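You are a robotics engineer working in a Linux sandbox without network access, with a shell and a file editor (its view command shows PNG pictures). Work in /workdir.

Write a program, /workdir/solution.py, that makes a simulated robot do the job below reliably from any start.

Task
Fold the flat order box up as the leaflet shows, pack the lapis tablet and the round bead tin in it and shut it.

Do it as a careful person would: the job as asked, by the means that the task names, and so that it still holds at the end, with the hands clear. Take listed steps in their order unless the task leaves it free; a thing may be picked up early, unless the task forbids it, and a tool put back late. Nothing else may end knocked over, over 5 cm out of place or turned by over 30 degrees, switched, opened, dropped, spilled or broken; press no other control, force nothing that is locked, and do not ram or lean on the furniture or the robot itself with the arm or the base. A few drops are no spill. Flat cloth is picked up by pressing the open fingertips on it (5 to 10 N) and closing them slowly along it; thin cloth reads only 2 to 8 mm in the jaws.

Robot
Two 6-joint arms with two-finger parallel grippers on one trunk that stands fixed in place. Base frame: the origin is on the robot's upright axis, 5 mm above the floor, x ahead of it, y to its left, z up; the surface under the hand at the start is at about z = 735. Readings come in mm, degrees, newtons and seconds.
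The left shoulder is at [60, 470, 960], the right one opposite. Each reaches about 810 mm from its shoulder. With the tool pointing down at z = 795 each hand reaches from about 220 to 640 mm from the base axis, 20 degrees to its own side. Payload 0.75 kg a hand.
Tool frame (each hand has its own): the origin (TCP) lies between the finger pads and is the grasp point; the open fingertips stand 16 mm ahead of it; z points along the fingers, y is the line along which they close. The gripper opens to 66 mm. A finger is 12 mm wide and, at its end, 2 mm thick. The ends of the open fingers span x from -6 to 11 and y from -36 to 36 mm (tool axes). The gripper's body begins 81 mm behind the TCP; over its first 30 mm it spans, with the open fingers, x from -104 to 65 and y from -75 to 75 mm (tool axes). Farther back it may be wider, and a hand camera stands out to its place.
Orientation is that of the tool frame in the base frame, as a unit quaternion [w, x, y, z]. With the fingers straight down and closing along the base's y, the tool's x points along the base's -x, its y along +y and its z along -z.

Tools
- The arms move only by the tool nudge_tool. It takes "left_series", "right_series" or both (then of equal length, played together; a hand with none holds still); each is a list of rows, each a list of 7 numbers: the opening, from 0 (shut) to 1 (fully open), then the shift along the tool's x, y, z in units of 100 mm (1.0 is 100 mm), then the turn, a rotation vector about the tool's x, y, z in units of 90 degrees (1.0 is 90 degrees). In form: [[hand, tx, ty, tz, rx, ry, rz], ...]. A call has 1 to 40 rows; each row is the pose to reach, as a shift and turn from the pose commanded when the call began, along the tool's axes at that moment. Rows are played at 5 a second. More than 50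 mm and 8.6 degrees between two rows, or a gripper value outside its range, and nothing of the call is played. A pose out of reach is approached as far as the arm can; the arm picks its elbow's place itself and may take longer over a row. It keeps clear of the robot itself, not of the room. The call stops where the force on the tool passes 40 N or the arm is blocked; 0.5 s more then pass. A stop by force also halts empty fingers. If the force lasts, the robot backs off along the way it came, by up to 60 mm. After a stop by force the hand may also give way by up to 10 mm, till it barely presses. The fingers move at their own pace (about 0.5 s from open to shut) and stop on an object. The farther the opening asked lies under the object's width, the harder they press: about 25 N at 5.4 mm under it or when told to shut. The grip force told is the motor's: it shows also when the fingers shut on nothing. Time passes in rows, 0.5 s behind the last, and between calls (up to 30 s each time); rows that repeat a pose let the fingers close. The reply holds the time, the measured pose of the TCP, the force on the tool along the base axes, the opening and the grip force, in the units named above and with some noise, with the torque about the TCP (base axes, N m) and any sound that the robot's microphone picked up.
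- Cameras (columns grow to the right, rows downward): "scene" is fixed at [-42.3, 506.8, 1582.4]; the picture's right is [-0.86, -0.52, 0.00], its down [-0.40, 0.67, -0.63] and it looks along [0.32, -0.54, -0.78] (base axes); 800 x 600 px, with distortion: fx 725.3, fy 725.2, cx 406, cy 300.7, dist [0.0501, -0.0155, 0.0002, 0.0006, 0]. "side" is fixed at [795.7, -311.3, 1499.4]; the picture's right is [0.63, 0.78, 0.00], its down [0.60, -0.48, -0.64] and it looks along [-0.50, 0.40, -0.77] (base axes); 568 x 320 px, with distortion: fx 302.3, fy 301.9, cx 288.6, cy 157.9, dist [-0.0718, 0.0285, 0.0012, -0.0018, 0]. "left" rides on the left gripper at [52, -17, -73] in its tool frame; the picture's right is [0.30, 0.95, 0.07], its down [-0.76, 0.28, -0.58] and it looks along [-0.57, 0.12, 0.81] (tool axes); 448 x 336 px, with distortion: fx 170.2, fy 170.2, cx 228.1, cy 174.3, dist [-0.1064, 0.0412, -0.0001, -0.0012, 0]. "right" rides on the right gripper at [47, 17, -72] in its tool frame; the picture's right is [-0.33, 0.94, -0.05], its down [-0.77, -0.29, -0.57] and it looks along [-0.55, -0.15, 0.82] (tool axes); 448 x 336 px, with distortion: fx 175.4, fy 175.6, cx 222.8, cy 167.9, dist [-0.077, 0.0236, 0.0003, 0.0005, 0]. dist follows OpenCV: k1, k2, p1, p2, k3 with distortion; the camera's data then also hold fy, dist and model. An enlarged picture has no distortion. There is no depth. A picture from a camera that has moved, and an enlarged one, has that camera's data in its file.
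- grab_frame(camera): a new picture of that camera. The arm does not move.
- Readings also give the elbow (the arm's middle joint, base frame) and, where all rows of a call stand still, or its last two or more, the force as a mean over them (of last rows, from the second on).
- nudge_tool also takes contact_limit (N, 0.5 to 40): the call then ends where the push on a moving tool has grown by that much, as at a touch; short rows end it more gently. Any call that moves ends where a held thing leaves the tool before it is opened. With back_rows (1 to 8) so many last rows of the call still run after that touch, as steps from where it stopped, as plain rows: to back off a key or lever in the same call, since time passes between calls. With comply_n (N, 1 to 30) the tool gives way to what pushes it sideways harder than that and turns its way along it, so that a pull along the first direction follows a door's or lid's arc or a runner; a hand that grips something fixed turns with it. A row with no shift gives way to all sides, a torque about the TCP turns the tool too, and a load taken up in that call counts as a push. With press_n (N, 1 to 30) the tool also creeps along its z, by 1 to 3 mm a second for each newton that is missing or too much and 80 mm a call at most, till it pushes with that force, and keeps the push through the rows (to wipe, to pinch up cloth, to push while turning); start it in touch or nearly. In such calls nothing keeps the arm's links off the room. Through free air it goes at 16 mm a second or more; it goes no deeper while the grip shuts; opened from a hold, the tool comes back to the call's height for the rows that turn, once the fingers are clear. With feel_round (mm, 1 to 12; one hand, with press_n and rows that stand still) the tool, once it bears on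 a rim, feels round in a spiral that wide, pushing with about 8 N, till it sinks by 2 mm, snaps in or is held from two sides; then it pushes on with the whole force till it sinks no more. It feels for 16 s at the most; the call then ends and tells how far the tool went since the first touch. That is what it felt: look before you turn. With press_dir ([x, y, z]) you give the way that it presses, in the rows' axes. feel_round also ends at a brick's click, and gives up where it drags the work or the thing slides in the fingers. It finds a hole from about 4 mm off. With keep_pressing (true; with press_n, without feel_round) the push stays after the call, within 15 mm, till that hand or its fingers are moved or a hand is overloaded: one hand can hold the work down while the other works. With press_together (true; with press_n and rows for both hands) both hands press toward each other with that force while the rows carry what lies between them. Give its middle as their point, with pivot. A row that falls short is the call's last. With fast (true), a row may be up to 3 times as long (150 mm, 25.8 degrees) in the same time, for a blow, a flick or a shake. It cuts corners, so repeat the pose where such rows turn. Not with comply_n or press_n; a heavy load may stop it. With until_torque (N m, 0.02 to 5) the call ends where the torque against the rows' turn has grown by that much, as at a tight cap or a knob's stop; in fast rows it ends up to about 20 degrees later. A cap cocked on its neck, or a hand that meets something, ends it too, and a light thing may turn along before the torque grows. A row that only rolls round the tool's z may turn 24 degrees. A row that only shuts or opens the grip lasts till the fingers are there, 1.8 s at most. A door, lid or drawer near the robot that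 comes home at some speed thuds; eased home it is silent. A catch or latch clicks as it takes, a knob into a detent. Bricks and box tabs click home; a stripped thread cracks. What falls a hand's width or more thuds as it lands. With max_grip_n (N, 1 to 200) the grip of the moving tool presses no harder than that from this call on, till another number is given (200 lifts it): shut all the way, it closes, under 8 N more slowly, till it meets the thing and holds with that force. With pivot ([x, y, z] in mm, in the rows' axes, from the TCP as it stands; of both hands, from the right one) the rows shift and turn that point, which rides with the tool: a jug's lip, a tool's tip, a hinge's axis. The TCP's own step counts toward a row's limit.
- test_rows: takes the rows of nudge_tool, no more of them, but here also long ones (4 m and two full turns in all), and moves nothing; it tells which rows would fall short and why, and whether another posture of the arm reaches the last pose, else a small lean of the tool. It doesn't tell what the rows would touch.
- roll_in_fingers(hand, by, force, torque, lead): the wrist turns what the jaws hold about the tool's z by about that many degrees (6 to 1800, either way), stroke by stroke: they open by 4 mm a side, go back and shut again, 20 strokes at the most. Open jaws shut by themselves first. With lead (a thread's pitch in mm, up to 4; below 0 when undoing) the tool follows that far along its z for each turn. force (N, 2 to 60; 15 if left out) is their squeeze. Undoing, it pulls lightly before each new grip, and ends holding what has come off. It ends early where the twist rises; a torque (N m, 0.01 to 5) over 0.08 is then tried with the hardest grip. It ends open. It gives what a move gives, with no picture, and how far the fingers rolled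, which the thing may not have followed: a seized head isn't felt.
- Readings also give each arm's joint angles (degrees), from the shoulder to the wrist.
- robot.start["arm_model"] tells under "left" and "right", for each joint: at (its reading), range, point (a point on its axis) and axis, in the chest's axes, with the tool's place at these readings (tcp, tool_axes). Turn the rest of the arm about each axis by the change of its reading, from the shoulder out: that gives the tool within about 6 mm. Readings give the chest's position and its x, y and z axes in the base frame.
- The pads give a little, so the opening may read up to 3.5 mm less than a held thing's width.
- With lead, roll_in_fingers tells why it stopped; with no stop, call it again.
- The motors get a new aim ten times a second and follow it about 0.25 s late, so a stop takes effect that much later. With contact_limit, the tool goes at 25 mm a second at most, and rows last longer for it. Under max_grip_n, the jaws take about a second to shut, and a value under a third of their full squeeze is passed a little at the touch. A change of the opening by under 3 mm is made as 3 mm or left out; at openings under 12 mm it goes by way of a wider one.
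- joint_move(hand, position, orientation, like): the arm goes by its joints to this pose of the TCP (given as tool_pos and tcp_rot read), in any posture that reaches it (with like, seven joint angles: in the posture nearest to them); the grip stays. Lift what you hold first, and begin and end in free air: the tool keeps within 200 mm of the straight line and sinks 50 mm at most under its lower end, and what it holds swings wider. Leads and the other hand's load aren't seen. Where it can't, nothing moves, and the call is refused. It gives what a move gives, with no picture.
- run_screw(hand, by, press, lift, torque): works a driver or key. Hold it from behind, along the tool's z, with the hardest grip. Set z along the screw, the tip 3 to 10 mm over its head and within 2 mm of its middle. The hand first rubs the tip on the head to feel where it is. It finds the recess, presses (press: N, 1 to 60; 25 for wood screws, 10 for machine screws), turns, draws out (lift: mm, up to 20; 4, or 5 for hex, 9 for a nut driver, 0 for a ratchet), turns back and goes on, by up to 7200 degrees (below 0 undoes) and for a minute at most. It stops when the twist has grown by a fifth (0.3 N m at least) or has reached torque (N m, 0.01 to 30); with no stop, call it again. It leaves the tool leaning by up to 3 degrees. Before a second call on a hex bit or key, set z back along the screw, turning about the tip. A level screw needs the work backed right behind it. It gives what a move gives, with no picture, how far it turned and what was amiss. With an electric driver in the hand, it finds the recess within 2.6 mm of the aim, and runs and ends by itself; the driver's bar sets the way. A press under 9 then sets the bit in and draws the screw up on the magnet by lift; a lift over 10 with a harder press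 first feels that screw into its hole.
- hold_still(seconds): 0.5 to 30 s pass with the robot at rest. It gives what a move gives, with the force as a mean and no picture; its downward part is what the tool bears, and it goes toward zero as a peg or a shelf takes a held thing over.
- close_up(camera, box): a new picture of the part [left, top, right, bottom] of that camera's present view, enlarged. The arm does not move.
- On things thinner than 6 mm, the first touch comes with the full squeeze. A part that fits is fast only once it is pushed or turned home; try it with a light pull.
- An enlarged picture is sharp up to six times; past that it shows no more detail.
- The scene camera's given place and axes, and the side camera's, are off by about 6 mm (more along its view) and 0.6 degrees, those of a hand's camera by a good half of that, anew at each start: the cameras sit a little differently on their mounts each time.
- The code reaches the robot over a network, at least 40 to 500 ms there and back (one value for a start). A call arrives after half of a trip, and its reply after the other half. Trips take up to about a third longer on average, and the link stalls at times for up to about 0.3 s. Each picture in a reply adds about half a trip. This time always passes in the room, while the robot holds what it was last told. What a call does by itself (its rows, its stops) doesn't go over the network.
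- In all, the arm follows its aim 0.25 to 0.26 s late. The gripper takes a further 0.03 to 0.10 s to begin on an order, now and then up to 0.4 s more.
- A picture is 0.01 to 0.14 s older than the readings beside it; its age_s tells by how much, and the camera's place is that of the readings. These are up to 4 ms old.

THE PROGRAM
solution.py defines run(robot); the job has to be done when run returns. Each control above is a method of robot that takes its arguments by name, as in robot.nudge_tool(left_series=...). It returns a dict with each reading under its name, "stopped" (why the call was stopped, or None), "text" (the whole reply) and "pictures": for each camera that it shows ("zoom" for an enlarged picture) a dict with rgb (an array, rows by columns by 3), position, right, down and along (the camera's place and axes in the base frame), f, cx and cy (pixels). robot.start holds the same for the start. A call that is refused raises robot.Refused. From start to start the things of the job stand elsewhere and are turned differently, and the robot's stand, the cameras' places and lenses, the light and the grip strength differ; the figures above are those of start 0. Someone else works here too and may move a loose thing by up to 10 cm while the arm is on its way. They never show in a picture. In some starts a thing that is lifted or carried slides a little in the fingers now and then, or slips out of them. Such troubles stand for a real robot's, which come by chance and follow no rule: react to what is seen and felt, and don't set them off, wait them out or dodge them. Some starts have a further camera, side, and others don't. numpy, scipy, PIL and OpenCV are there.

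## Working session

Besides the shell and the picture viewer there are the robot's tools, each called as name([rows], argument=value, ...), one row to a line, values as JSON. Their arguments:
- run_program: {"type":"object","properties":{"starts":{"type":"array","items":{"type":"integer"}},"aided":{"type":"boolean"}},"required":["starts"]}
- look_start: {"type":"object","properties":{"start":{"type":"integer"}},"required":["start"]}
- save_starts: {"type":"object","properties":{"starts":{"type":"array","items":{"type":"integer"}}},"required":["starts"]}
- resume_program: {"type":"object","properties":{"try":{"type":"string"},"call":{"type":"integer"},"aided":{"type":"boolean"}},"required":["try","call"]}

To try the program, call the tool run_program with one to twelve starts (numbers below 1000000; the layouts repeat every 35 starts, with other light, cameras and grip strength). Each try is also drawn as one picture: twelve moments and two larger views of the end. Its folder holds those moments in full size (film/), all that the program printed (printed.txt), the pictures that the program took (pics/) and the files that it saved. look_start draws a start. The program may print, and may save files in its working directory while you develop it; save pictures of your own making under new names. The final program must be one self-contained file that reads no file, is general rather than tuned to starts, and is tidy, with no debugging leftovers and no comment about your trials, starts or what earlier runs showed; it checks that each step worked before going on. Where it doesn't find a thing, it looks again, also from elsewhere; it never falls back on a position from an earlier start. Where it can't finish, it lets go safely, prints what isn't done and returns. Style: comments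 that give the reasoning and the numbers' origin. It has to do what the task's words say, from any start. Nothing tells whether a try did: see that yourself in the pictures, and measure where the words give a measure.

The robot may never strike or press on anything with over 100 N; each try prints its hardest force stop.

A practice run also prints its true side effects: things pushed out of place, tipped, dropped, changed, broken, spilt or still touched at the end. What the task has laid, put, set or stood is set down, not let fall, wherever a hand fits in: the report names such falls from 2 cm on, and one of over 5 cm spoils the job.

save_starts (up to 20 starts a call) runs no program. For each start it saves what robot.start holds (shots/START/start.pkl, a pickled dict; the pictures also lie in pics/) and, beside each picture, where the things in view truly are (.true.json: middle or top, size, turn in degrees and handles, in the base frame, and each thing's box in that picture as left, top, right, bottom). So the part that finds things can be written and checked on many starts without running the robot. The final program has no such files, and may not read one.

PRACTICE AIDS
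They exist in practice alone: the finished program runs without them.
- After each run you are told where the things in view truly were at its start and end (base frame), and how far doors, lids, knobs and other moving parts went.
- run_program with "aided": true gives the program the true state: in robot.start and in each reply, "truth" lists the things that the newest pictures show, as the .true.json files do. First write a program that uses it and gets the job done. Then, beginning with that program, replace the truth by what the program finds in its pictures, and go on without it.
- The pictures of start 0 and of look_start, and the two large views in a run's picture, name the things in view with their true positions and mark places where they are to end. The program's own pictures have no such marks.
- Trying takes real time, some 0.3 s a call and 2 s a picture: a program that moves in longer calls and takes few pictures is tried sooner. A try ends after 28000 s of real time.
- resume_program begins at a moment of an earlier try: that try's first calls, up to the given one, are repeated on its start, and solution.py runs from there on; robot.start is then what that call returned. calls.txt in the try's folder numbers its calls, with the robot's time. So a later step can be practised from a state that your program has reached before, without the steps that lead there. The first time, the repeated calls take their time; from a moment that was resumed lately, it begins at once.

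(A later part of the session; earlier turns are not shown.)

```bash
cd /workdir && cat src/20_arm.py | sed -n 1,250p; cat mk.sh; cat src/dev2.py
```

```text
# ---------------------------------------------------------------- the arms

TIP = pose([4, 0, 16])      # every pose in this program is that of the fingertips, not the TCP
OPEN = 66.0
ROW_UNITS = np.repeat([100., 90.], 3)
# Link lengths, from the joint points in arm_model: the upper arm is cranked 60 by 300.
UPPER, CRANK = np.hypot(60, 300), np.degrees(np.arctan2(60, 300))
FOREARM, HAND = 300.0, 200.0
TOOL_AT_ZERO = np.array([[0, 0, 1.], [0, 1, 0], [-1, 0, 0]])
# A joint rests off its command by SAG degrees per N m of weight, give or take the PLAY that
# friction holds it in (measured as reading minus command; the rest is learnt while moving).
SAG = np.array([.26, .175, .11, .55, .43, 1.6])
PLAY = np.array([.21, .6, .48, .2, .27, .25])
PLAY_PER_NM = np.array([0, .07, 0, 0, 0, 0])

# A point of a path: the fingertips' pose, the opening (None keeps it) and a force to bear on with.
Step = namedtuple("Step", "pose grip push", defaults=(None, np.zeros(3)))


class Arm:
    """One arm's kinematics, with the errors between command, reading and true pose."""

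    def __init__(self, name, start):
        model = start["arm_model"][name]
        self.name = name
        self.side = 1 if name == "left" else -1
        self.shoulder = np.add(model["point"][1], [0, 0, start["chest position"][2]])
        self.limits = np.delete(model["range"], 2, 0)
        self.offset = np.zeros(6)       # true joint angle minus reading
        self.flex = np.zeros(6)         # more of that, per N m of weight
        self.way = np.zeros(6)          # which way each joint last turned, -1 to 1
        self.learnt = np.zeros((2, 6))  # what SAG and PLAY miss, turning down and turning up
        self.update(start)
        self.sent = self.q
        self.goal = self.tip
        self.grip = self.width
        self.push = np.zeros(3)
        self.free = True
        self.in_step = False            # whether `sent` is known, or only guessed from the reading

    def update(self, reply):
        w, *xyz = reply[self.name + "_tcp_rot"]
        axes = Rotation.from_quat([*xyz, w]).as_matrix()
        self.read = pose(reply[self.name + "_tool_pos"], axes) @ TIP
        # The pose is steadier than the angles told; these only pick the wrist's posture.
        told = np.delete(reply[self.name + "_joint angles"], 2)
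        told[[0, 3, 5]] *= -self.side
        self.q = self.solve(self.read, told)
        self.width = reply[self.name + "_grip_width"]
        self.force = np.array(reply[self.name + "_wrist_force"])

    def chain(self, q):
        """Fingertip pose, elbow, wrist and the six joint axes."""
        waist = rz(q[0])
        elbow = self.shoulder + waist @ ry(q[1] + CRANK) @ Z * UPPER
        fore = waist @ ry(q[1] + q[2] - 90) @ rx(q[3])
        wrist = elbow + fore[:, 0] * FOREARM
        hand = fore @ ry(q[4]) @ rx(q[5])
        axes = np.array([Z, waist[:, 1], waist[:, 1], fore[:, 0], fore[:, 1], hand[:, 0]])
        return pose(wrist + hand[:, 0] * HAND, hand @ TOOL_AT_ZERO) @ TIP, elbow, wrist, axes

    def forward(self, q):
        return self.chain(q)[0]

    def tcp(self, q):
        return self.forward(q) @ inv(TIP)

    def solve(self, T, like=None):
        """Joint angles for a pose; out of reach, those of the stretched arm."""
        w = apply(T, -TIP[:3, 3] - HAND * Z) - self.shoulder
        d = np.clip(norm(w), 50, UPPER + FOREARM - .01)
        q0 = heading(w)
        q1 = heading([w[2], norm(w[:2])]) - CRANK - np.degrees(
            np.arccos((UPPER ** 2 + d * d - FOREARM ** 2) / (2 * UPPER * d)))
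        q2 = CRANK + np.degrees(np.arccos((d * d - UPPER ** 2 - FOREARM ** 2) / (2 * UPPER * FOREARM)))
        W = (rz(q0) @ ry(q1 + q2 - 90)).T @ T[:3, :3] @ TOOL_AT_ZERO.T
        q = np.array([q0, q1, q2, heading([-W[2, 0], W[1, 0]]),
                      np.degrees(np.arccos(np.clip(W[0, 0], -1, 1))), heading([W[0, 2], W[0, 1]])])
        flipped = wrap(q * [1, 1, 1, 1, -1, 1] + [0, 0, 0, 180, 0, 180])
        if like is not None and abs(flipped - like).sum() < abs(q - like).sum():
            return flipped
        return q

    def slack(self, q):
        """Degrees left to the nearest joint limit, or to an elbow too straight to steer."""
        return min((q - self.limits[:, 0]).min(), (self.limits[:, 1] - q).min(), q[2] - CRANK - 10)

    def body(self, q, opening):
        """Balls (x, y, z, radius) that cover the fingers, the rest of the hand and the forearm."""
        T, elbow, wrist, _ = self.chain(q)
        hand = hand_balls(round(opening))
        forearm = np.linspace([*wrist, 36], [*elbow, 42], 7)
        return np.vstack([np.column_stack([apply(T, hand[:, :3]), hand[:, 3]]), forearm])

    def weight(self, q):
        """Torque of the links' weight on each joint, N m (rough masses: only its shape matters)."""
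        T, elbow, wrist, axes = self.chain(q)
        places = np.array([self.shoulder, self.shoulder, elbow, wrist, wrist, wrist])
        torque = np.zeros(6)
        for kg, centre, borne_by in ((.8, .3 * self.shoulder + .7 * elbow, 2), (.75, (elbow + wrist) / 2, 3),
                                     (.9, apply(T, [-16, 0, -136]), 6)):
            lever = (centre - places) / 1000
            torque[:borne_by] += (9.81 * kg * (lever[:, 0] * axes[:, 1] - lever[:, 1] * axes[:, 0]))[:borne_by]
        return torque

    def torque(self, q, force):
        """Joint torques, N m, that make the fingertips bear on with this force."""
        T, elbow, wrist, axes = self.chain(q)
        places = np.array([self.shoulder, self.shoulder, elbow, wrist, wrist, wrist])
        return (np.cross(T[:3, 3] - places, force) * axes).sum(1) / 1000

    def true_pose(self, q):
        return self.forward(q + self.offset + self.flex * self.weight(q))

    @property
    def tip(self):
        return self.true_pose(self.q)

    def reading_for(self, T, like=None):
        q = self.solve(T, like)
        return q - self.offset - self.flex * self.weight(q)

    def lag(self, q, way):
        """Reading minus command for joints that came to rest turning that way."""
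        load = self.weight(q)
        learnt = (self.learnt[0] * (1 - way) + self.learnt[1] * (1 + way)) / 2
        return SAG * load - way * (PLAY + PLAY_PER_NM * abs(load)) + learnt

    def learn(self, rate):
        miss = np.clip(self.q - self.sent - self.lag(self.q, self.way), -.6, .6)
        self.learnt[0] += rate * miss * (self.way < -.9)
        self.learnt[1] += rate * miss * (self.way > .9)
        self.learnt = np.clip(self.learnt, -1.5, 1.5)


class Arms:
    """Moves both arms through true fingertip poses, ahead of their sag and friction."""

    def __init__(self, robot):
        self.robot = robot
        self.left, self.right = self.both = Arm("left", robot.start), Arm("right", robot.start)
        self.clicks = 0

    def other(self, arm):
        return self.left if arm is self.right else self.right

    def call(self, tool, **arguments):
        reply = getattr(self.robot, tool)(**arguments)
        for arm in self.both:
            arm.update(reply)
        self.clicks += reply["text"].count("click")
        return reply

    def swing(self, arm, T):
        """Go by the joints, through free air. This also tells us the command anew."""
        q = arm.reading_for(T)
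        way = np.sign(q - arm.q)
        sent = q - arm.lag(q, way)
        tcp = arm.tcp(sent)
        like = np.insert(sent, 2, 0)
        like[[0, 4, 6]] *= -arm.side
        self.call("joint_move", hand=arm.name, position=tcp[:3, 3].tolist(), like=like.tolist(),
                  orientation=np.roll(Rotation.from_matrix(tcp[:3, :3]).as_quat(), 1).tolist())
        arm.way, arm.sent, arm.goal, arm.in_step = way, sent, T, True

    def move(self, paths, speed=120, free=True, rest=0, **options):
        """Follow {arm: [Step or pose, ...]} at `speed` mm/s; lists of equal length go in step.
        `free` says that the hands end in the air, so the joints' lag can be learnt from them."""
        legs = {arm: [p if isinstance(p, Step) else Step(p) for p in (path if isinstance(path, list) else [path])]
                for arm, path in paths.items()}
        rows = {arm: [] for arm in legs}
        state = {arm: (Step(arm.goal, arm.grip, arm.push), arm.way,
                       arm.q if arm.free else arm.reading_for(arm.goal, arm.q)) for arm in legs}
        for k in range(max(map(len, legs.values()))):
            ends = {arm: leg[min(k, len(leg) - 1)] for arm, leg in legs.items()}
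            spans = {arm: between(state[arm][0].pose, ends[arm].pose) for arm in legs}
            # Five rows a second. A degree of turn counts as 4 mm, what it moves the wrist by,
            # and a newton as 1 mm, what the arm gives under it.
            length = max(max(norm(s[:3]), 4 * norm(s[3:]), norm(ends[arm].push - state[arm][0].push))
                         for arm, s in spans.items())
            count = int(length * 5 / speed + .9) or 1
            for arm, end in ends.items():
                begin, way, q = state[arm]
                end = end._replace(grip=begin.grip) if end.grip is None else end
                for t in np.arange(1, count + 1) / count:
                    before, q = q, arm.reading_for(begin.pose @ small(spans[arm] * t), q)
                    if arm.slack(q) < 2:
                        raise Trouble(f"the {arm.name} arm cannot reach {q.round()}")
                    way = np.clip(way + (q - before) / .04, -1, 1)
                    push = begin.push + (end.push - begin.push) * t
                    extra = SAG * arm.torque(q, push) if push.any() else 0
                    if end.push.any():
                        way = way * np.minimum(1, abs(q - before) / .02)   # at rest, friction needs no help
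                    rows[arm].append((q - arm.lag(q, way) + extra, begin.grip + (end.grip - begin.grip) * t))
                state[arm] = end, way, q
        for arm in legs:
            rows[arm] += rows[arm][-1:] * rest
            (arm.goal, arm.grip, arm.push), arm.way, _ = state[arm]
            arm.free = free
        done = self.play(rows, options)
        if done and free:
            for arm in legs:
                arm.learn(.5)
        return done

    def play(self, rows, options):
        """Send joint-space rows as nudges, halving any that pass 50 mm or 8.6 degrees."""
        todo = [{arm: (arm.tcp(q), grip) for arm, (q, grip) in zip(rows, row)} for row in zip(*rows.values())]
        while todo:
            first = last = {arm: (arm.tcp(arm.sent), arm.grip) for arm in self.both}
            series = []
            while todo and len(series) < 40:
                steps = {arm: between(last[arm][0], T) for arm, (T, _) in todo[0].items()}
                if any(norm(s[:3]) > 49 or norm(s[3:]) > 8.3 for s in steps.values()):
                    todo.insert(0, {arm: (last[arm][0] @ small(s / 2), todo[0][arm][1]) for arm, s in steps.items()})
                    continue
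                last = todo.pop(0)
                series.append({arm: [min(grip / OPEN, 1), *(between(first[arm][0], T) / ROW_UNITS).tolist()]
                               for arm, (T, grip) in last.items()})
                if any(norm(row[4:]) > 1.3 for row in series[-1].values()):
                    break       # a rotation vector wraps round at half a turn
            reply = self.call("nudge_tool", **options,
                              **{arm.name + "_series": [row[arm] for row in series] for arm in last})
            for arm, (T, _) in last.items():
                arm.sent = arm.solve(T @ TIP, arm.q)
            if reply["stopped"] or "short by" in reply["text"]:
                for arm in self.both:
                    arm.sent, arm.in_step = arm.q - arm.lag(arm.q, 0 * arm.way), False
                let_go = re.search(r"row (\d+).*left the tool", reply["text"])
                if not let_go:
                    for arm in self.both:
                        arm.goal, arm.push = arm.tip, np.zeros(3)
                    return False
                # Card that gives way in the jaws stops a call like a lost load, and slackens both
                # hands. Go on: whoever carries something checks the grip afterwards.
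                left = [{arm: (first[arm][0] @ small(row[1:] * ROW_UNITS), row[0] * OPEN) for arm, row in both.items()}
                        for both in series[int(let_go[1]) - 1:]]
                todo = [{**first, **row} for row in left + todo]
        return True

    def settle(self, arm, within=1.0):
        """Repeat the goal until the fingertips read that near to it."""
        for _ in range(4):
            if norm(between(arm.tip, arm.goal)[:3]) < within:
                break
            self.move({arm: arm.goal})


# mk.sh [cfg-python] [state-file]
cat src/[1-9]*.py src/dev.py src/dev2.py > solution.py
echo "CFG.update($1)" >> solution.py
if [ -n "$2" ]; then echo "CFG['state']='$(cat $2)'" >> solution.py; ls $2; fi
if [ -n "$3" ]; then cat $3 >> solution.py; fi
import sys,traceback,io,zlib,base64,time
LONG={n.replace('right','near').replace('left','far').replace('lid wing','wing').replace('lid flap','flap'):k for n,k in SHORT.items()}
TRUE={'tablet':'lapis tablet','tin':'round bead tin'}
G=globals(); CFG=dict(fix=1,film=(),until=None,state=None,tries=3,extra=None)
class Pk(pickle.Pickler):
    def persistent_id(s,o):
        if isinstance(o,Spy): return 'robot'
        if isinstance(o,Room) and s.light: return 'none'
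        if getattr(o,'__name__','')=='g': return 'none'
        if isinstance(o,type) and G.get(o.__name__) is o: return o.__name__
        if isinstance(o,np.ndarray) and o.ndim==3 and o.shape[0]>20 and o.shape[2]==3: return 'none'
def dumps(o): f=io.BytesIO(); p=Pk(f); p.light=isinstance(o[0],str); p.dump(o); return zlib.compress(f.getvalue())
def loads(b,robot=None):
    u=pickle.Unpickler(io.BytesIO(zlib.decompress(b))); u.persistent_load=lambda k:robot if k=='robot' else G.get(k); return u.load()
def I(v): return np.round(v).astype(int)
class Dev:
    def __init__(s,robot):
        s.r=r=Spy(robot); s.rec=[]; s.C=np.eye(4); s.aided='truth' in robot.start or CFG['state']; s.old={}; s.errs=[]
        dv=Eyes.develop
        def develop(e,name,p): v=dv(e,name,p); v.n=r.n; v.k=sum(len(e['pics']) for e in r.log[1:]); s.views.append(v); return v
        Eyes.develop=develop; s.views=[]
        if CFG['state']:
            b,places,s.C,r.T,r.n,r.cams=loads(base64.b64decode(CFG['state']),r); b.__dict__={k:v for k,v in b.__dict__.items() if v is not None}; b.eyes.room=b.room; j=Job(b); places=places[:-2]+places[-1:] if CFG.get('drop') else places; j.todo=j.todo[-len(places):]; j.places=dict(zip(j.todo,places)); CFG.get('replan') and j.plan()
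        else: j=Job(Bench(r)); r.cams=cams_of(r.start)
        s.j=j; s.b=b=j.bench
        def wrap_(o,name,after,before=None):
            f=getattr(o,name)
            def g(*a,**k):
                k0=len(s.views); prior=b.box
                if before: before(*a)
                try: res=f(*a,**k)
                except Trouble as e:
                    if name!='look' or not(s.aided and CFG['fix']): s.rec.append(dumps((name,(),s.views[k0:],prior,None,dict(r.T),r.seen,s.C))) if name=='look' else 0; raise
                    print('LOOK FAILED'); res=None
                if name in('look','measure','spot_near'): s.rec.append(dumps((name,[x for x in a if not isinstance(x,Arm)]+list(k.values()),s.views[k0:],prior,s.truth() if s.aided else None,dict(r.T),r.seen,s.C)))
                out=after(res,*a)
                if name!='survey': del s.views[k0:]
                return res if out is None else out
            setattr(o,name,g)
        def look(res,*a):
            if not s.aided: return
            t=s.truth(); e=between(t.frame,b.box.frame)[[0,1,5]]; s.errs.append(max(norm(e[:2]),abs(e[2])*2))
            if s.errs[-1]>5:
                print(r.n,'look err',e)
                if CFG['fix'] and s.errs[-1]>7: b.know(b.box.put(t.frame))
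            bad={n:v for n,v in t.angles.items() if n!='floor' and LONG[n] in r.seen and abs(v-b.box.angles[n])>22}
            if bad:
                s.note+=' !'+','.join(f'{LONG[n]}{b.box.angles[n]:.0f}/{v:.0f}' for n,v in bad.items())
                if CFG['fix']>1: b.expect(bad)
        def measure(res,folds,*a):
            if not s.aided: s.note+=' m'+','.join(f'{v:.0f}' for v in res); return
            folds=folds[0]; t=[s.truth().angles[n] for n in folds]; s.note+=' m'+','.join(f'{v:.0f}/{w:.0f}' for v,w in zip(res,t))
            if len(t)==1 and abs(res[0]-t[0])>8 and CFG['fix']: b.expect(dict(zip(folds,t))); return t
        def spot(res,name,*a):
            if s.aided and TRUE[name] in r.T: t=r.T[TRUE[name]]; s.note+=f" {name[:3]}{I(res.frame[:2,3]-apply(s.C,t['centre'])[:2])}"+(f"{wrap(2*(heading(res.frame[:,0])-t['yaw']))/2:.0f}" if name=='tablet' else '') if res else f' no {name}'
        def adopt(res):
            if s.aided: T=r.frame(b.room.table); s.C=b.box.frame@inv(T); s.note+=f" cal{I(between(T,b.box.frame)[[0,1,5]])}z{b.room.table-r.T['B']['foot_top_z'][0]:.0f}"
        def cal(res): C=b.calibration; s.note+=f" {res}"+''.join(str(min(9,int(abs(C.misses(x)).max())))+('f' if x.lie is None else '') for x in C.sightings)
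        def chart(res,views): s.rec.append(dumps(('chart',(),views,b.box,None,dict(r.T),r.seen,s.C)))
        def moved(res,frame): s.note+=f' to{I(b.box.frame[:2,3])}{heading(b.box.frame[:,0]):.0f}'
        def stroke(res,strokes,*a):
            if r.n>CFG.get('stop',1e9): raise KeyboardInterrupt
            if j.todo[0].name in CFG['film']: r.seen=set(); r.zoom(apply(b.box.frame,CFG.get('focus',(0,0,30))),CFG.get('size',380),CFG.get('cam','scene')); r.grab_frame(camera='side' if 'side' in r.cams else 'left'); t=s.truth(); print(' ',r.n,s.changes(),I(between(b.box.frame,t.frame)[[0,1,5]]),*[f"|{a.name[0]}{(inv(t.frame)@a.tip@pose([0,CFG.get('finger',0)*a.width/2,0]))[:3,3].round(CFG.get('dec',0))} e{I(b.box.frame[:3,:3].T@(a.tip-a.goal)[:3,3])} w{a.width:.0f} F{I(a.force)}" for a in strokes])
        def fresh(*a): r.seen=set()
        s.note=''
        wrap_(b,'look',look,fresh); wrap_(b,'measure',measure); wrap_(b,'spot',spot); wrap_(b,'spot_near',lambda *a:None); wrap_(b,'adopt_calibration',adopt,fresh); wrap_(b,'calibrate',cal); wrap_(b,'chart',chart)
        wrap_(b,'slide',moved); wrap_(b,'shift',moved); wrap_(b,'together',stroke); wrap_(b,'draw_near',lambda *a:setattr(s,'note',s.note+' rake'))
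        if CFG.get('split'):
            tg=b.together
            def g(st,speed=60,rest=0):
                n=max(map(len,st.values())); k=CFG['split']
                for i in range(0,n,k): tg({a:x[i:i+k] for a,x in st.items()},speed,rest*(i+k>=n))
            b.together=g
        wrap_(b,'survey',lambda res:s.line('survey'))
        def save(w):
            if s.note: s.line('-')
            if w.name==CFG['until']: raise KeyboardInterrupt
            b.arms.call('hold_still',seconds=.5)
            open(f"st_{w.name.replace(' ','_')}_{r.n}.b64",'wb').write(base64.b64encode(dumps((b,[j.places[x] for x in j.todo],s.C,r.T,r.n,r.cams))))
        wrap_(j,'finish',lambda *a:None,save)
        for w in j.todo: wrap_(w,'check',lambda res,*a,w=w:s.line(LONG.get(w.name,w.name)+('' if res else ' FAILED')))
    def truth(s): return Box(s.C@s.r.frame(s.b.room.table),{'floor':0,**{n:s.r.T[k]['now'] for n,k in LONG.items()}})
    def changes(s):
        if not s.aided: return ''
        a={k:s.r.T[k]['now'] for k in LONG.values()}; o=' '.join(f'{k}{v:.0f}' for k,v in a.items() if abs(v-s.old.get(k,0))>CFG.get('eps',2.5)); s.old.update({k:v for k,v in a.items() if abs(v-s.old.get(k,0))>CFG.get('eps',2.5)}); return o
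    def line(s,t): print(s.r.n,t+':',s.changes(),s.note,f'e{max(s.errs):.0f}' if s.errs and max(s.errs)>2.5 else ''); s.note=''; s.errs=[]
def run(robot):
    d=Dev(robot); j=d.j
    try:
        if CFG['extra']: CFG['extra'](d,j,d.b)
        elif CFG['state']:
            while j.todo: j.finish(j.todo[0]); j.todo.pop(0)
        else: j.do()
    except KeyboardInterrupt: pass
    except Trouble as e: d.line('TROUBLE '+str(e))
    except Exception: d.line('EXC'); print(*[l for l in traceback.format_exc().split('\n') if '^^' not in l and 'res=f' not in l and 'in g' not in l][-7:],sep='\n')
    finally: print('end',round(d.r.t),'s cpu',round(time.process_time())); d.r.save(); pickle.dump((d.rec,sum(len(e['pics']) for e in d.r.log[1:])),open('rec.pkl','wb'))
```

```bash
cd /workdir && ls runs/067_start1 | head -30; ls runs/067_start1/pics | wc -l; cat sh.py; ls runs | tail -20
```

```text
calls.txt
film
film.png
log.pkl
out.txt
pics
printed.txt
rec.pkl
solution.py
st_lid_706.b64
236
# hand tips in the box frame during a step: sh.py run work n
from rec import *
def bench(run,work):
    f=glob.glob(f'runs/{run}/st_{work}_*.b64')[0]; return loads(base64.b64decode(open(f).read())),int(re.findall(r'_(\d+)\.b64',f)[0])
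if __name__=='__main__':
  for run in sys.argv[3:]:
    (B,_,C,*_),n0=bench(run,sys.argv[1]); L=pickle.load(open(f'runs/{run}/log.pkl','rb')); R=[(V[-1].n,t,p) for k,a,V,p,t,T,C in records(run,['look'],n0)]
    print(run,n0,I(B.box.frame[:2,3]),round(heading(B.box.frame[:,0])),[(n,I(between(B.box.frame,t.frame)[[0,1,5]]).tolist()) for n,t,p in R[:4] if t]); fr=R[1][1].frame; last={}
    for e in L:
        if R[1][0]+3<e['n']<=R[1][0]+int(sys.argv[2]) and e['call']=='nudge_tool':
            o=''
            for a in B.arms.both:
                a.update(e); p=I((inv(fr)@a.tip@pose([0,a.width/2*(a.side<0),0]))[:3,3])
                if norm(p-last.get(a,0))>1.5: o+=f" {a.name[0]}{p.tolist()}".replace(', ',','); last[a]=p
            print(o,end=';')
    print()
062_start2
062_start8
063_start0
064_start0
065_start0
065_start1
065_start11
065_start14
065_start17
065_start2
065_start5
065_start8
066_start1
066_start11
066_start19
066_start3
066_start43
066_start49
066_start5
067_start1
```

```bash
cd /workdir && cat runs/067_start1/out.txt | cut -c1-170 | head -60; cat lg.py; ls runs/067_start1/pics | head -40 | tr '\n' ' '
```

```text
 718 Rs89 Ls89 Rf90 Lf90 Rb94 Lb93 F90 T80 I99 Bk13 Rw48 Lw52 Fl86 [-1 0 0] |l[0 75 50] e[-1 2 -3] w0 F[0 0 9]
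 730 [-2 -1 0] |r[-54 -207 55] e[-1 0 1] w66 F[-4 -4 2]
 733 [-2 3 0] |r[-53 -201 146] e[0 -1 -1] w66 F[0 0 -4]
 736 Lid5 [-2 15 0] |r[-53 -139 198] e[0 -2 0] w66 F[0 -2 -3]
 739 Bk85 Lid8 [-2 -1 0] |r[-53 -34 209] e[0 -1 1] w66 F[-4 -6 0]
 742 Lid20 [-2 2 0] |r[-105 -41 139] e[0 -2 2] w66 F[-4 -9 0]
 745 Lid42 [-2 2 0] |r[-103 -11 117] e[3 -2 1] w66 F[-4 -10 0]
 748 [-2 2 0] |l[24 96 70] e[2 -2 1] w0 F[5 -3 -4]
 751 Bk91 [-2 -1 0] |l[123 11 99] e[1 -1 -1] w0 F[-8 3 1]
 754 Bk83 Lid31 [-2 -1 0] |l[123 -18 132] e[1 -1 0] w0 F[-10 4 1] |r[-106 -38 139] e[0 2 1] w66 F[5 9 -1]
 757 Bk91 [-2 -1 0] |l[91 -19 133] e[-5 -4 2] w0 F[10 -3 -2] |r[-81 -22 135] e[6 -4 3] w66 F[-4 -8 1]
 760 Lid36 Lw61 [-20 1 1] |l[83 -22 134] e[-9 -6 4] w0 F[11 -4 -2] |r[-42 -24 136] e[10 -6 5] w66 F[-5 -7 -1]
 763 Rb122 Lb123 Lid60 Rw26 Lw25 [-23 14 1] |l[91 -3 88] e[-5 -9 9] w0 F[5 -1 8] |r[-34 -0 95] e[14 -6 13] w66 F[0 -3 6]
 766 Rb94 Lb93 Lid47 Rw36 Lw40 [-50 29 4] |l[174 -22 83] e[0 -1 0] w0 F[-9 2 2] |r[-59 -21 107] e[0 1 3] w66 F[-6 -10 -1]
lid: the box is not to be seen
787 Lid FAILED: Bk48 Lid29 e3
 796 [-1 2 -1] |l[82 1 24] e[-1 2 0] w2 F[-8 4 1]
 814 [0 -1 0] |l[-3 79 48] e[-4 5 -5] w0 F[0 1 4]
 824 [-1 1 0] |r[-52 -208 54] e[1 2 0] w66 F[-4 -2 3]
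 827 [-1 1 0] |r[-51 -198 149] e[3 0 3] w66 F[-1 -1 -4]
 830 [-1 1 0] |r[-54 -125 202] e[-1 0 4] w66 F[0 -1 -3]
 833 Bk66 Lid34 [-1 1 0] |r[-54 -36 208] e[0 0 -1] w66 F[-6 -5 0]
 836 Bk76 Lid41 [-1 1 0] |r[-106 -37 138] e[0 2 0] w66 F[-6 -8 0]
 839 Bk87 Lid47 [-1 1 0] |r[-104 -7 118] e[2 1 2] w66 F[-5 -10 -1]
 842 [-1 0 -1] |l[17 101 69] e[-3 1 0] w0 F[4 -2 -4]
 845 [-1 0 -1] |l[121 13 100] e[0 1 -1] w0 F[-9 3 1]
 848 Bk75 Lid40 [-1 0 -1] |l[123 -16 132] e[1 1 0] w0 F[-11 3 1] |r[-106 -42 140] e[-1 -1 1] w66 F[5 8 -1]
 851 Bk78 Rw70 Lw74 [1 -1 -3] |l[89 -10 130] e[-4 0 -1] w0 F[13 -2 -3] |r[-87 -23 134] e[2 1 2] w66 F[-6 -8 2]
 854 Rw102 Lw123 [6 0 -5] |l[63 -8 130] e[-5 0 0] w0 F[14 -3 -3] |r[-75 -22 134] e[1 1 3] w66 F[-10 -8 0]
 857 Rs92 Rb117 Bk80 Lid59 Rw113 Lw114 Fl96 [4 0 -5] |l[63 27 81] e[-4 0 2] w0 F[7 4 5] |r[-66 8 93] e[10 -7 11] w66 F[-6 -12 10]
 860 Rb94 Bk85 Rw90 Lw86 Fl87 [-6 2 -4] |l[131 25 83] e[1 0 0] w0 F[-10 2 2] |r[-101 -5 105] e[0 1 2] w66 F[-6 -9 -1]
 871 [-2 -1 0] |l[20 103 68] e[-1 2 -1] w0 F[5 -1 -4]
 874 Bk91 Lid64 [-1 0 0] |r[-98 19 70] e[1 -1 2] w66 F[1 -2 3]
 877 Fl104 [-1 0 0] |l[22 66 56] e[1 1 0] w0 F[-4 4 3]
 880 Lid78 Fl119 [-1 3 -2] |r[-98 17 50] e[2 0 7] w66 F[0 0 6]
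 883 Fl94 [0 3 -1] |l[16 98 68] e[-2 1 -1] w0 F[5 -3 -4]
 886 Lid93 Fl87 [0 3 -1] |r[-102 14 26] e[-2 -1 -2] w66 F[1 2 6]
 889 [0 3 -1] |r[-101 15 83] e[-1 3 4] w66 F[4 10 -2]
896 Lid: to[399 119]14 m88/89,88/86 e3
end 1174 s cpu 17
import pickle,sys,glob,numpy as np
d=sorted(glob.glob('runs/'+sys.argv[1]+'*'))[-1]
for e in pickle.load(open(d+'/log.pkl','rb')):
    if int(sys.argv[2])<=e['n']<=int(sys.argv[3]) and 'left_tool_pos' in e: print(e['n'],round(e['time_s']),*[f"{h[0]}{np.round(e[h+'_tool_pos']).astype(int).tolist()}F{np.round(e[h+'_wrist_force']).astype(int).tolist()}w{e[h+'_grip_width']:.0f}".replace(' ','') for h in('left','right') if len(sys.argv)<5 or h[0] in sys.argv[4]])
761_zoom.json 761_zoom.png 762_zoom.json 762_zoom.png 763_zoom.json 763_zoom.png 771_zoom.json 771_zoom.png 772_side.json 772_side.png 774_zoom.json 774_zoom.png 775_zoom.json 775_zoom.png 776_zoom.json 776_zoom.png 783_zoom.json 783_zoom.png 784_side.json 784_side.png 786_zoom.json 786_zoom.png 787_side.json 787_side.png 789_zoom.json 789_zoom.png 790_side.json 790_side.png 792_zoom.json 792_zoom.png 793_side.json 793_side.png 795_zoom.json 795_zoom.png 796_side.json 796_side.png 798_zoom.json 798_zoom.png 799_side.json 799_side.png 
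```

```bash
cd /workdir && ls runs/067_start1/pics | grep zoom.png | tr '\n' ' '; cat mont.py; cat src/dev.py | head -41
```

```text
761_zoom.png 762_zoom.png 763_zoom.png 771_zoom.png 774_zoom.png 775_zoom.png 776_zoom.png 783_zoom.png 786_zoom.png 789_zoom.png 792_zoom.png 795_zoom.png 798_zoom.png 801_zoom.png 804_zoom.png 807_zoom.png 810_zoom.png 813_zoom.png 816_zoom.png 820_zoom.png 824_zoom.png 825_zoom.png 835_zoom.png 836_zoom.png 837_zoom.png 838_zoom.png 844_zoom.png 845_zoom.png 846_zoom.png 850_zoom.png 855_zoom.png 856_zoom.png 857_zoom.png 859_zoom.png 860_zoom.png 861_zoom.png 868_zoom.png 872_zoom.png 873_zoom.png 874_zoom.png 878_zoom.png 881_zoom.png 884_zoom.png 887_zoom.png 891_zoom.png 894_zoom.png 897_zoom.png 900_zoom.png 903_zoom.png 906_zoom.png 909_zoom.png 912_zoom.png 915_zoom.png 919_zoom.png 920_zoom.png 921_zoom.png 923_zoom.png 924_zoom.png 926_zoom.png 929_zoom.png 932_zoom.png 935_zoom.png 938_zoom.png 941_zoom.png 944_zoom.png 949_zoom.png 950_zoom.png 951_zoom.png 952_zoom.png import sys,cv2,numpy as np
def mont(files,out,cols=3,w=640,labels=None):
    ims=[]
    for i,f in enumerate(files):
        im=cv2.imread(f) if isinstance(f,str) else f
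        h=int(im.shape[0]*w/im.shape[1]); im=cv2.resize(im,(w,h),interpolation=cv2.INTER_AREA if w<im.shape[1] else cv2.INTER_CUBIC)
        lab=labels[i] if labels else (f[-28:] if isinstance(f,str) else str(i))
        cv2.putText(im,lab,(4,14),0,0.45,(0,255,255),1)
        ims.append(im)
    h=max(i.shape[0] for i in ims)
    ims=[np.pad(i,((0,h-i.shape[0]),(0,0),(0,0))) for i in ims]
    while len(ims)%cols: ims.append(np.zeros_like(ims[0]))
    cv2.imwrite(out,np.vstack([np.hstack(ims[i:i+cols]) for i in range(0,len(ims),cols)]))
if __name__=='__main__':
    mont(sys.argv[4:],sys.argv[1],int(sys.argv[2]),int(sys.argv[3]))
import pickle
np.set_printoptions(precision=1,suppress=True,linewidth=220)
SHORT={'right side':'Rs','left side':'Ls','right front ear':'Rf','left front ear':'Lf','right back ear':'Rb','left back ear':'Lb','front wall':'F','wall top':'T','inner wall':'I','back wall':'Bk','lid':'Lid','right lid wing':'Rw','left lid wing':'Lw','lid flap':'Fl'}
class Spy:
    """dev wrapper: logs all calls"""
    def __init__(s,robot):
        s.r=robot; s.start=robot.start; s.Refused=robot.Refused; s.log=[]; s.n=0; s.T={n:{'now':0} for n in SHORT.values()}; s.seen=set(); s.eat('start',{},robot.start)
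    def eat(s,name,k,r):
        d={a:b for a,b in r.items() if a!='pictures'}; d['pics']={c:{a:b for a,b in p.items() if a!='rgb'} for c,p in r.get('pictures',{}).items()}
        d['call']=name; d['n']=s.n; s.log.append(d); s.t=r.get('time_s',getattr(s,'t',0))
        if r.get('truth'):
            for t in r['truth']:
                n=t['name'].replace('flat order box','').strip() or 'B'; n=SHORT.get(n,n); s.T[n]=t; s.seen.add(n)
        odd=[l for l in r.get('text','').split('\n') if l and not l.startswith(('stops so','time_s','left_','right_','chest','left joints','right joints'))]
        if odd and name not in('grab_frame','close_up'): print('  #',s.n,'|'.join(odd)[:130])
    def __getattr__(s,name):
        def f(**k):
            r=getattr(s.r,name)(**k); s.n+=1; s.eat(name,k,r); return r
        return f
    def save(s): pickle.dump(s.log,open('log.pkl','wb'))
    def state(s):
        if 'B' not in s.T: return ''
        b=s.T['B']; return f"B{[int(v) for v in b['centre']]} {wrap(b['yaw']-180):.0f} t{b.get('tilt',0):.0f} "+' '.join(f"{n}{s.T[n]['now']:.0f}" for n in SHORT.values() if n in s.seen and abs(s.T[n]['now'])>.6)
    def zoom(s,p,size=400,cam='scene'):
        c=s.cams[cam]; q=np.asarray(p)-c['position']; z=q@c['along']; u=c['f']*q@c['right']/z+c['cx']; v=c['f']*q@c['down']/z+c['cy']; w=size/2*c['f']/z; H,W=c['shape']
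        return s.close_up(camera=cam,box=[int(max(0,u-w)),int(max(0,v-w*.75)),int(min(W,u+w)),int(min(H,v+w*.75))])
    def frame(s,z):
        P=[];Q=[]
        for n,k,p in(('B','centre',(0,0)),('Rs','pivot',(-81.5,0)),('Ls','pivot',(81.5,0)),('F','pivot',(0,76.5)),('Bk','pivot',(0,-76.7)),('T','pivot',(0,124.6)),('Lid','pivot',(0,-124.7)),('Fl','pivot',(0,-267.9))):
            if n not in s.seen: continue
            if n=='T': p=(0,76.5+48.1*cos(s.T['F']['now']))
            if n=='Lid': p=(0,-76.7-48*cos(s.T['Bk']['now']))
            if n=='Fl': p=(0,-76.7-48*cos(s.T['Bk']['now'])-143.2*cos(s.T['Bk']['now']+s.T['Lid']['now']))
            P.append(complex(*p)); Q.append(complex(*s.T[n][k][:2]))
        P=np.array(P);Q=np.array(Q); w=((Q-Q.mean())*np.conj(P-P.mean())).sum(); w/=abs(w); c=Q.mean()-w*P.mean()
        return pose([c.real,c.imag,z],rz(np.degrees(np.angle(w))))
def cams_of(start): return {n:{**{k:v for k,v in c.items() if k!='rgb'},'shape':c['rgb'].shape[:2]} for n,c in start['pictures'].items()}

import builtins
_out=open('out.txt','w')
def print(*a,sep=' '): builtins.print(__import__('re').sub(' +',' ',sep.join(map(str,a))).replace('[ ','[').replace('. ',' ').replace('.]',']'),file=_out,flush=True)
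```

```bash
cd /workdir && P=runs/067_start1/pics; python3 mont.py tmp/m.jpg 3 520 $P/804_zoom.png $P/807_zoom.png $P/810_zoom.png $P/900_zoom.png $P/903_zoom.png $P/906_zoom.png
```

```text
(no output)
```

View /workdir/tmp/m.jpg

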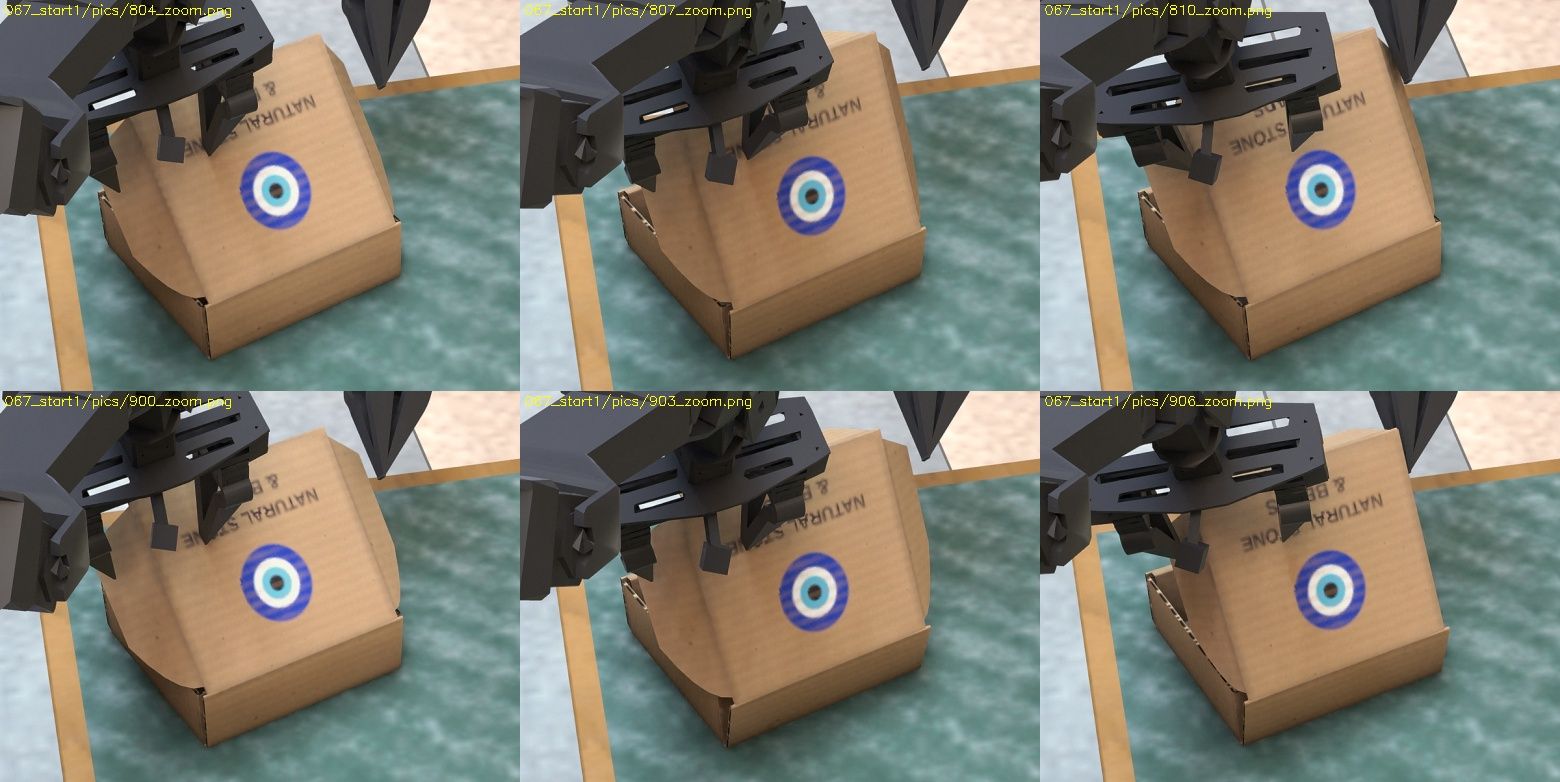

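```bash
cd /workdir && cat w2.py ed.py; cat src/40_room.py | sed -n 1,116p
```

```text
from sh import *
(B,*_),n=bench('066_start49','lid'); B.room=B.arms.room=Room(); B.room.table=B.box.frame[2,3]; w=Shut(B)
for x,y in((400,115),(385,135),(370,135),(370,160),(355,150),(385,170)):
    print((x,y),*[f"{t}:"+'/'.join(str(int(B.choose(b,s,-99).margin)) for s in w.scenes(b)) for t in(-10,0,10,20,30) for b in [B.box.put(pose([x,y,B.room.table],rz(t)))]])
import glob
def sub(f,a,b,n=1):
    p,=glob.glob(f'/workdir/src/{f}*.py'); s=open(p).read()
    assert s.count(a)==n or (n==0 and a in s),(f,s.count(a),a[:60])
    open(p,'w').write(s.replace(a,b))
def cut(f,a,b,new):
    p,=glob.glob(f'/workdir/src/{f}*.py'); s=open(p).read(); i=s.index(a); j=s.index(b,i) if b else len(s); open(p,'w').write(s[:i]+new+s[j:])
# ---------------------------------------------------------------- keeping clear

DECK_FRONT, DECK_TOP = 173, 842     # the robot's own deck, between its shoulders
LEAFLET_HEIGHT, LEAFLET_LEAN = 280, .4      # its board is 265 high and leans back by 0.5 of that
AMPLE = 20                          # mm of room to spare, beyond which more is no better


def hands_margin(one, other):
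    """The hands' places are known well against each other and the card, and the balls stand out
    over them by 2 mm or more, so there each mm counts four times."""
    return 4 * ((cdist(one[:, :3], other[:, :3]) - one[:, None, 3] - other[:, 3]).min() + 2)


class Room:
    """The table, and what the arms have to keep clear of."""

    def __init__(self):
        self.table = 738.0      # about; the cameras find it to a mm
        self.to_edge = self.to_leaflet = np.full(TABLE.xy.shape[:2], 999.)

    def chart(self, views, blank):
        """The mat's outline is the table's. What hides much of it from all views is the leaflet."""
        def parts(mask):
            return cv2.connectedComponents(cv2.morphologyEx(np.uint8(mask), cv2.MORPH_OPEN, np.ones((3, 3))))[1]

        seen, _, votes = np.sum([view.shows(TABLE.at(self.table)) for view in views], 0)
        mat = votes > seen / 6
        free = parts(mat | (TABLE.distance(TABLE.paint(blank.faces())) < 8))
        free = free == lookup(free, TABLE.index(blank.frame[:3, 3]))
        table = TABLE.hull(TABLE.xy[free & mat])
        x, y = np.moveaxis(TABLE.xy, -1, 0)
        hidden = ~free & ((TABLE.distance(table) < -20) | (x > 400) & (y < 100))
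        wide = parts(TABLE.distance(hidden) < -28)      # wider than an item
        leaflet = np.isin(wide, wide[(wide > 0) & (x > 560) & (abs(y - blank.frame[1, 3]) < 250)])
        self.to_edge, self.to_leaflet = -TABLE.distance(table), TABLE.distance(hidden & (TABLE.distance(leaflet) < 42))

    def footing(self, points):
        """How far these points are from the table's edge; its wooden border is over 20 mm wide."""
        return lookup(self.to_edge, TABLE.index(points)) + 20

    def from_leaflet(self, points):
        height = points[..., 2] - self.table
        beside = lookup(self.to_leaflet, TABLE.index(points - LEAFLET_LEAN * height[..., None] * X))
        return np.maximum(beside, height - LEAFLET_HEIGHT) - 3

    def margin(self, arm, step, card):
        """Room to spare for an arm at this step, in mm, and its body there. A degree to a joint's
        limit, or to the straight wrist that cannot be steered, counts as 2 mm."""
        q = arm.solve(step.pose)
        body = arm.body(q, step.grip)
        x, _, z, radius = body.T
        deck = np.hypot(np.maximum(x - DECK_FRONT, 0), np.maximum(z - DECK_TOP, 0))
        deck += np.minimum(np.maximum(x - DECK_FRONT, z - DECK_TOP), 0)
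        q = q - arm.offset
        # The fingers may touch the table and the card.
        return min(AMPLE, 2 * (arm.slack(q) - 5), 2 * (q[4] - 10), (deck - radius).min(),
                   (self.from_leaflet(body[:, :3]) - radius).min(), 2 * (z - radius - self.table)[8:].min(),
                   4 * ((cdist(body[8:, :3], card) - radius[8:, None]).min(initial=AMPLE) + 3)), body


def slanted(arm, lean, tilt=0.0, turn=0.0):
    """A hand that leans back toward its own side, tilts its top along x, and closes along x."""
    return rz(turn) @ ry(tilt) @ aim([0, -arm.side * sin(lean), -cos(lean)], arm.side * X)


class Mover(Arms):
    """Takes the hands from one piece of work to the next."""

    def __init__(self, robot, room):
        super().__init__(robot)
        self.room = room
        self.card = np.zeros((0, 3))    # points all over the box

    def margin(self, arm, steps):
        """Room to spare along a path, with the other hand where it is."""
        other = self.other(arm)
        beside = other.body(other.solve(other.tip), other.width)
        return min(min(spare, hands_margin(body, beside) / 2)
                   for spare, body in (self.room.margin(arm, step, self.card) for step in steps))

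    def over(self, arm, T, height):
        lowest = (arm.body(arm.solve(T), OPEN) @ [0, 0, 1, -1]).min()
        return raised(T, max(0, self.room.table + height - lowest))

    def lift(self, arm, height):
        """Let go of any push and rise until all of the hand is that high over the table."""
        T = self.over(arm, arm.goal, height)
        if T[2, 3] > arm.goal[2, 3] + 3 or arm.push.any():
            self.move({arm: [arm.goal, T]}, 160)

    def cross(self, arm, step, height):
        """Rise, and cross by the joints, clear of the other arm, to the place above `step`."""
        self.lift(arm, height)
        first, last = arm.solve(arm.goal), arm.solve(self.over(arm, step.pose, height))

        def by_way_of(*stops):
            return [Step(arm.forward(q), step.grip) for a, b in zip(stops, stops[1:])
                    for q in np.linspace(a, b, int(abs(b - a).max() / 7) + 2)[1:]]

        def aside(q, back, out, up):
            return arm.solve(pose([-back, arm.side * out, up]) @ arm.forward(q))

        def spare(steps):
            dip = max(self.over(arm, s.pose, height)[2, 3] - s.pose[2, 3] for s in steps)
            return min(self.margin(arm, steps), AMPLE + 10 - 2 * dip)

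        route = by_way_of(first, last)
        if spare(route) < AMPLE:
            route = max([route] + [by_way_of(first, aside(first, *by), aside(last, *by), last) for by in (
                (0, 40, 20), (0, 90, 40), (0, 150, 60), (0, 0, 80), (50, 0, 40), (50, 80, 60))], key=spare)
        if spare(route) < -6:
            raise Trouble(f"the {arm.name} hand has no way through")
        if not self.move({arm: route}, 200):
            raise Trouble(f"the {arm.name} hand met something on its way")
```

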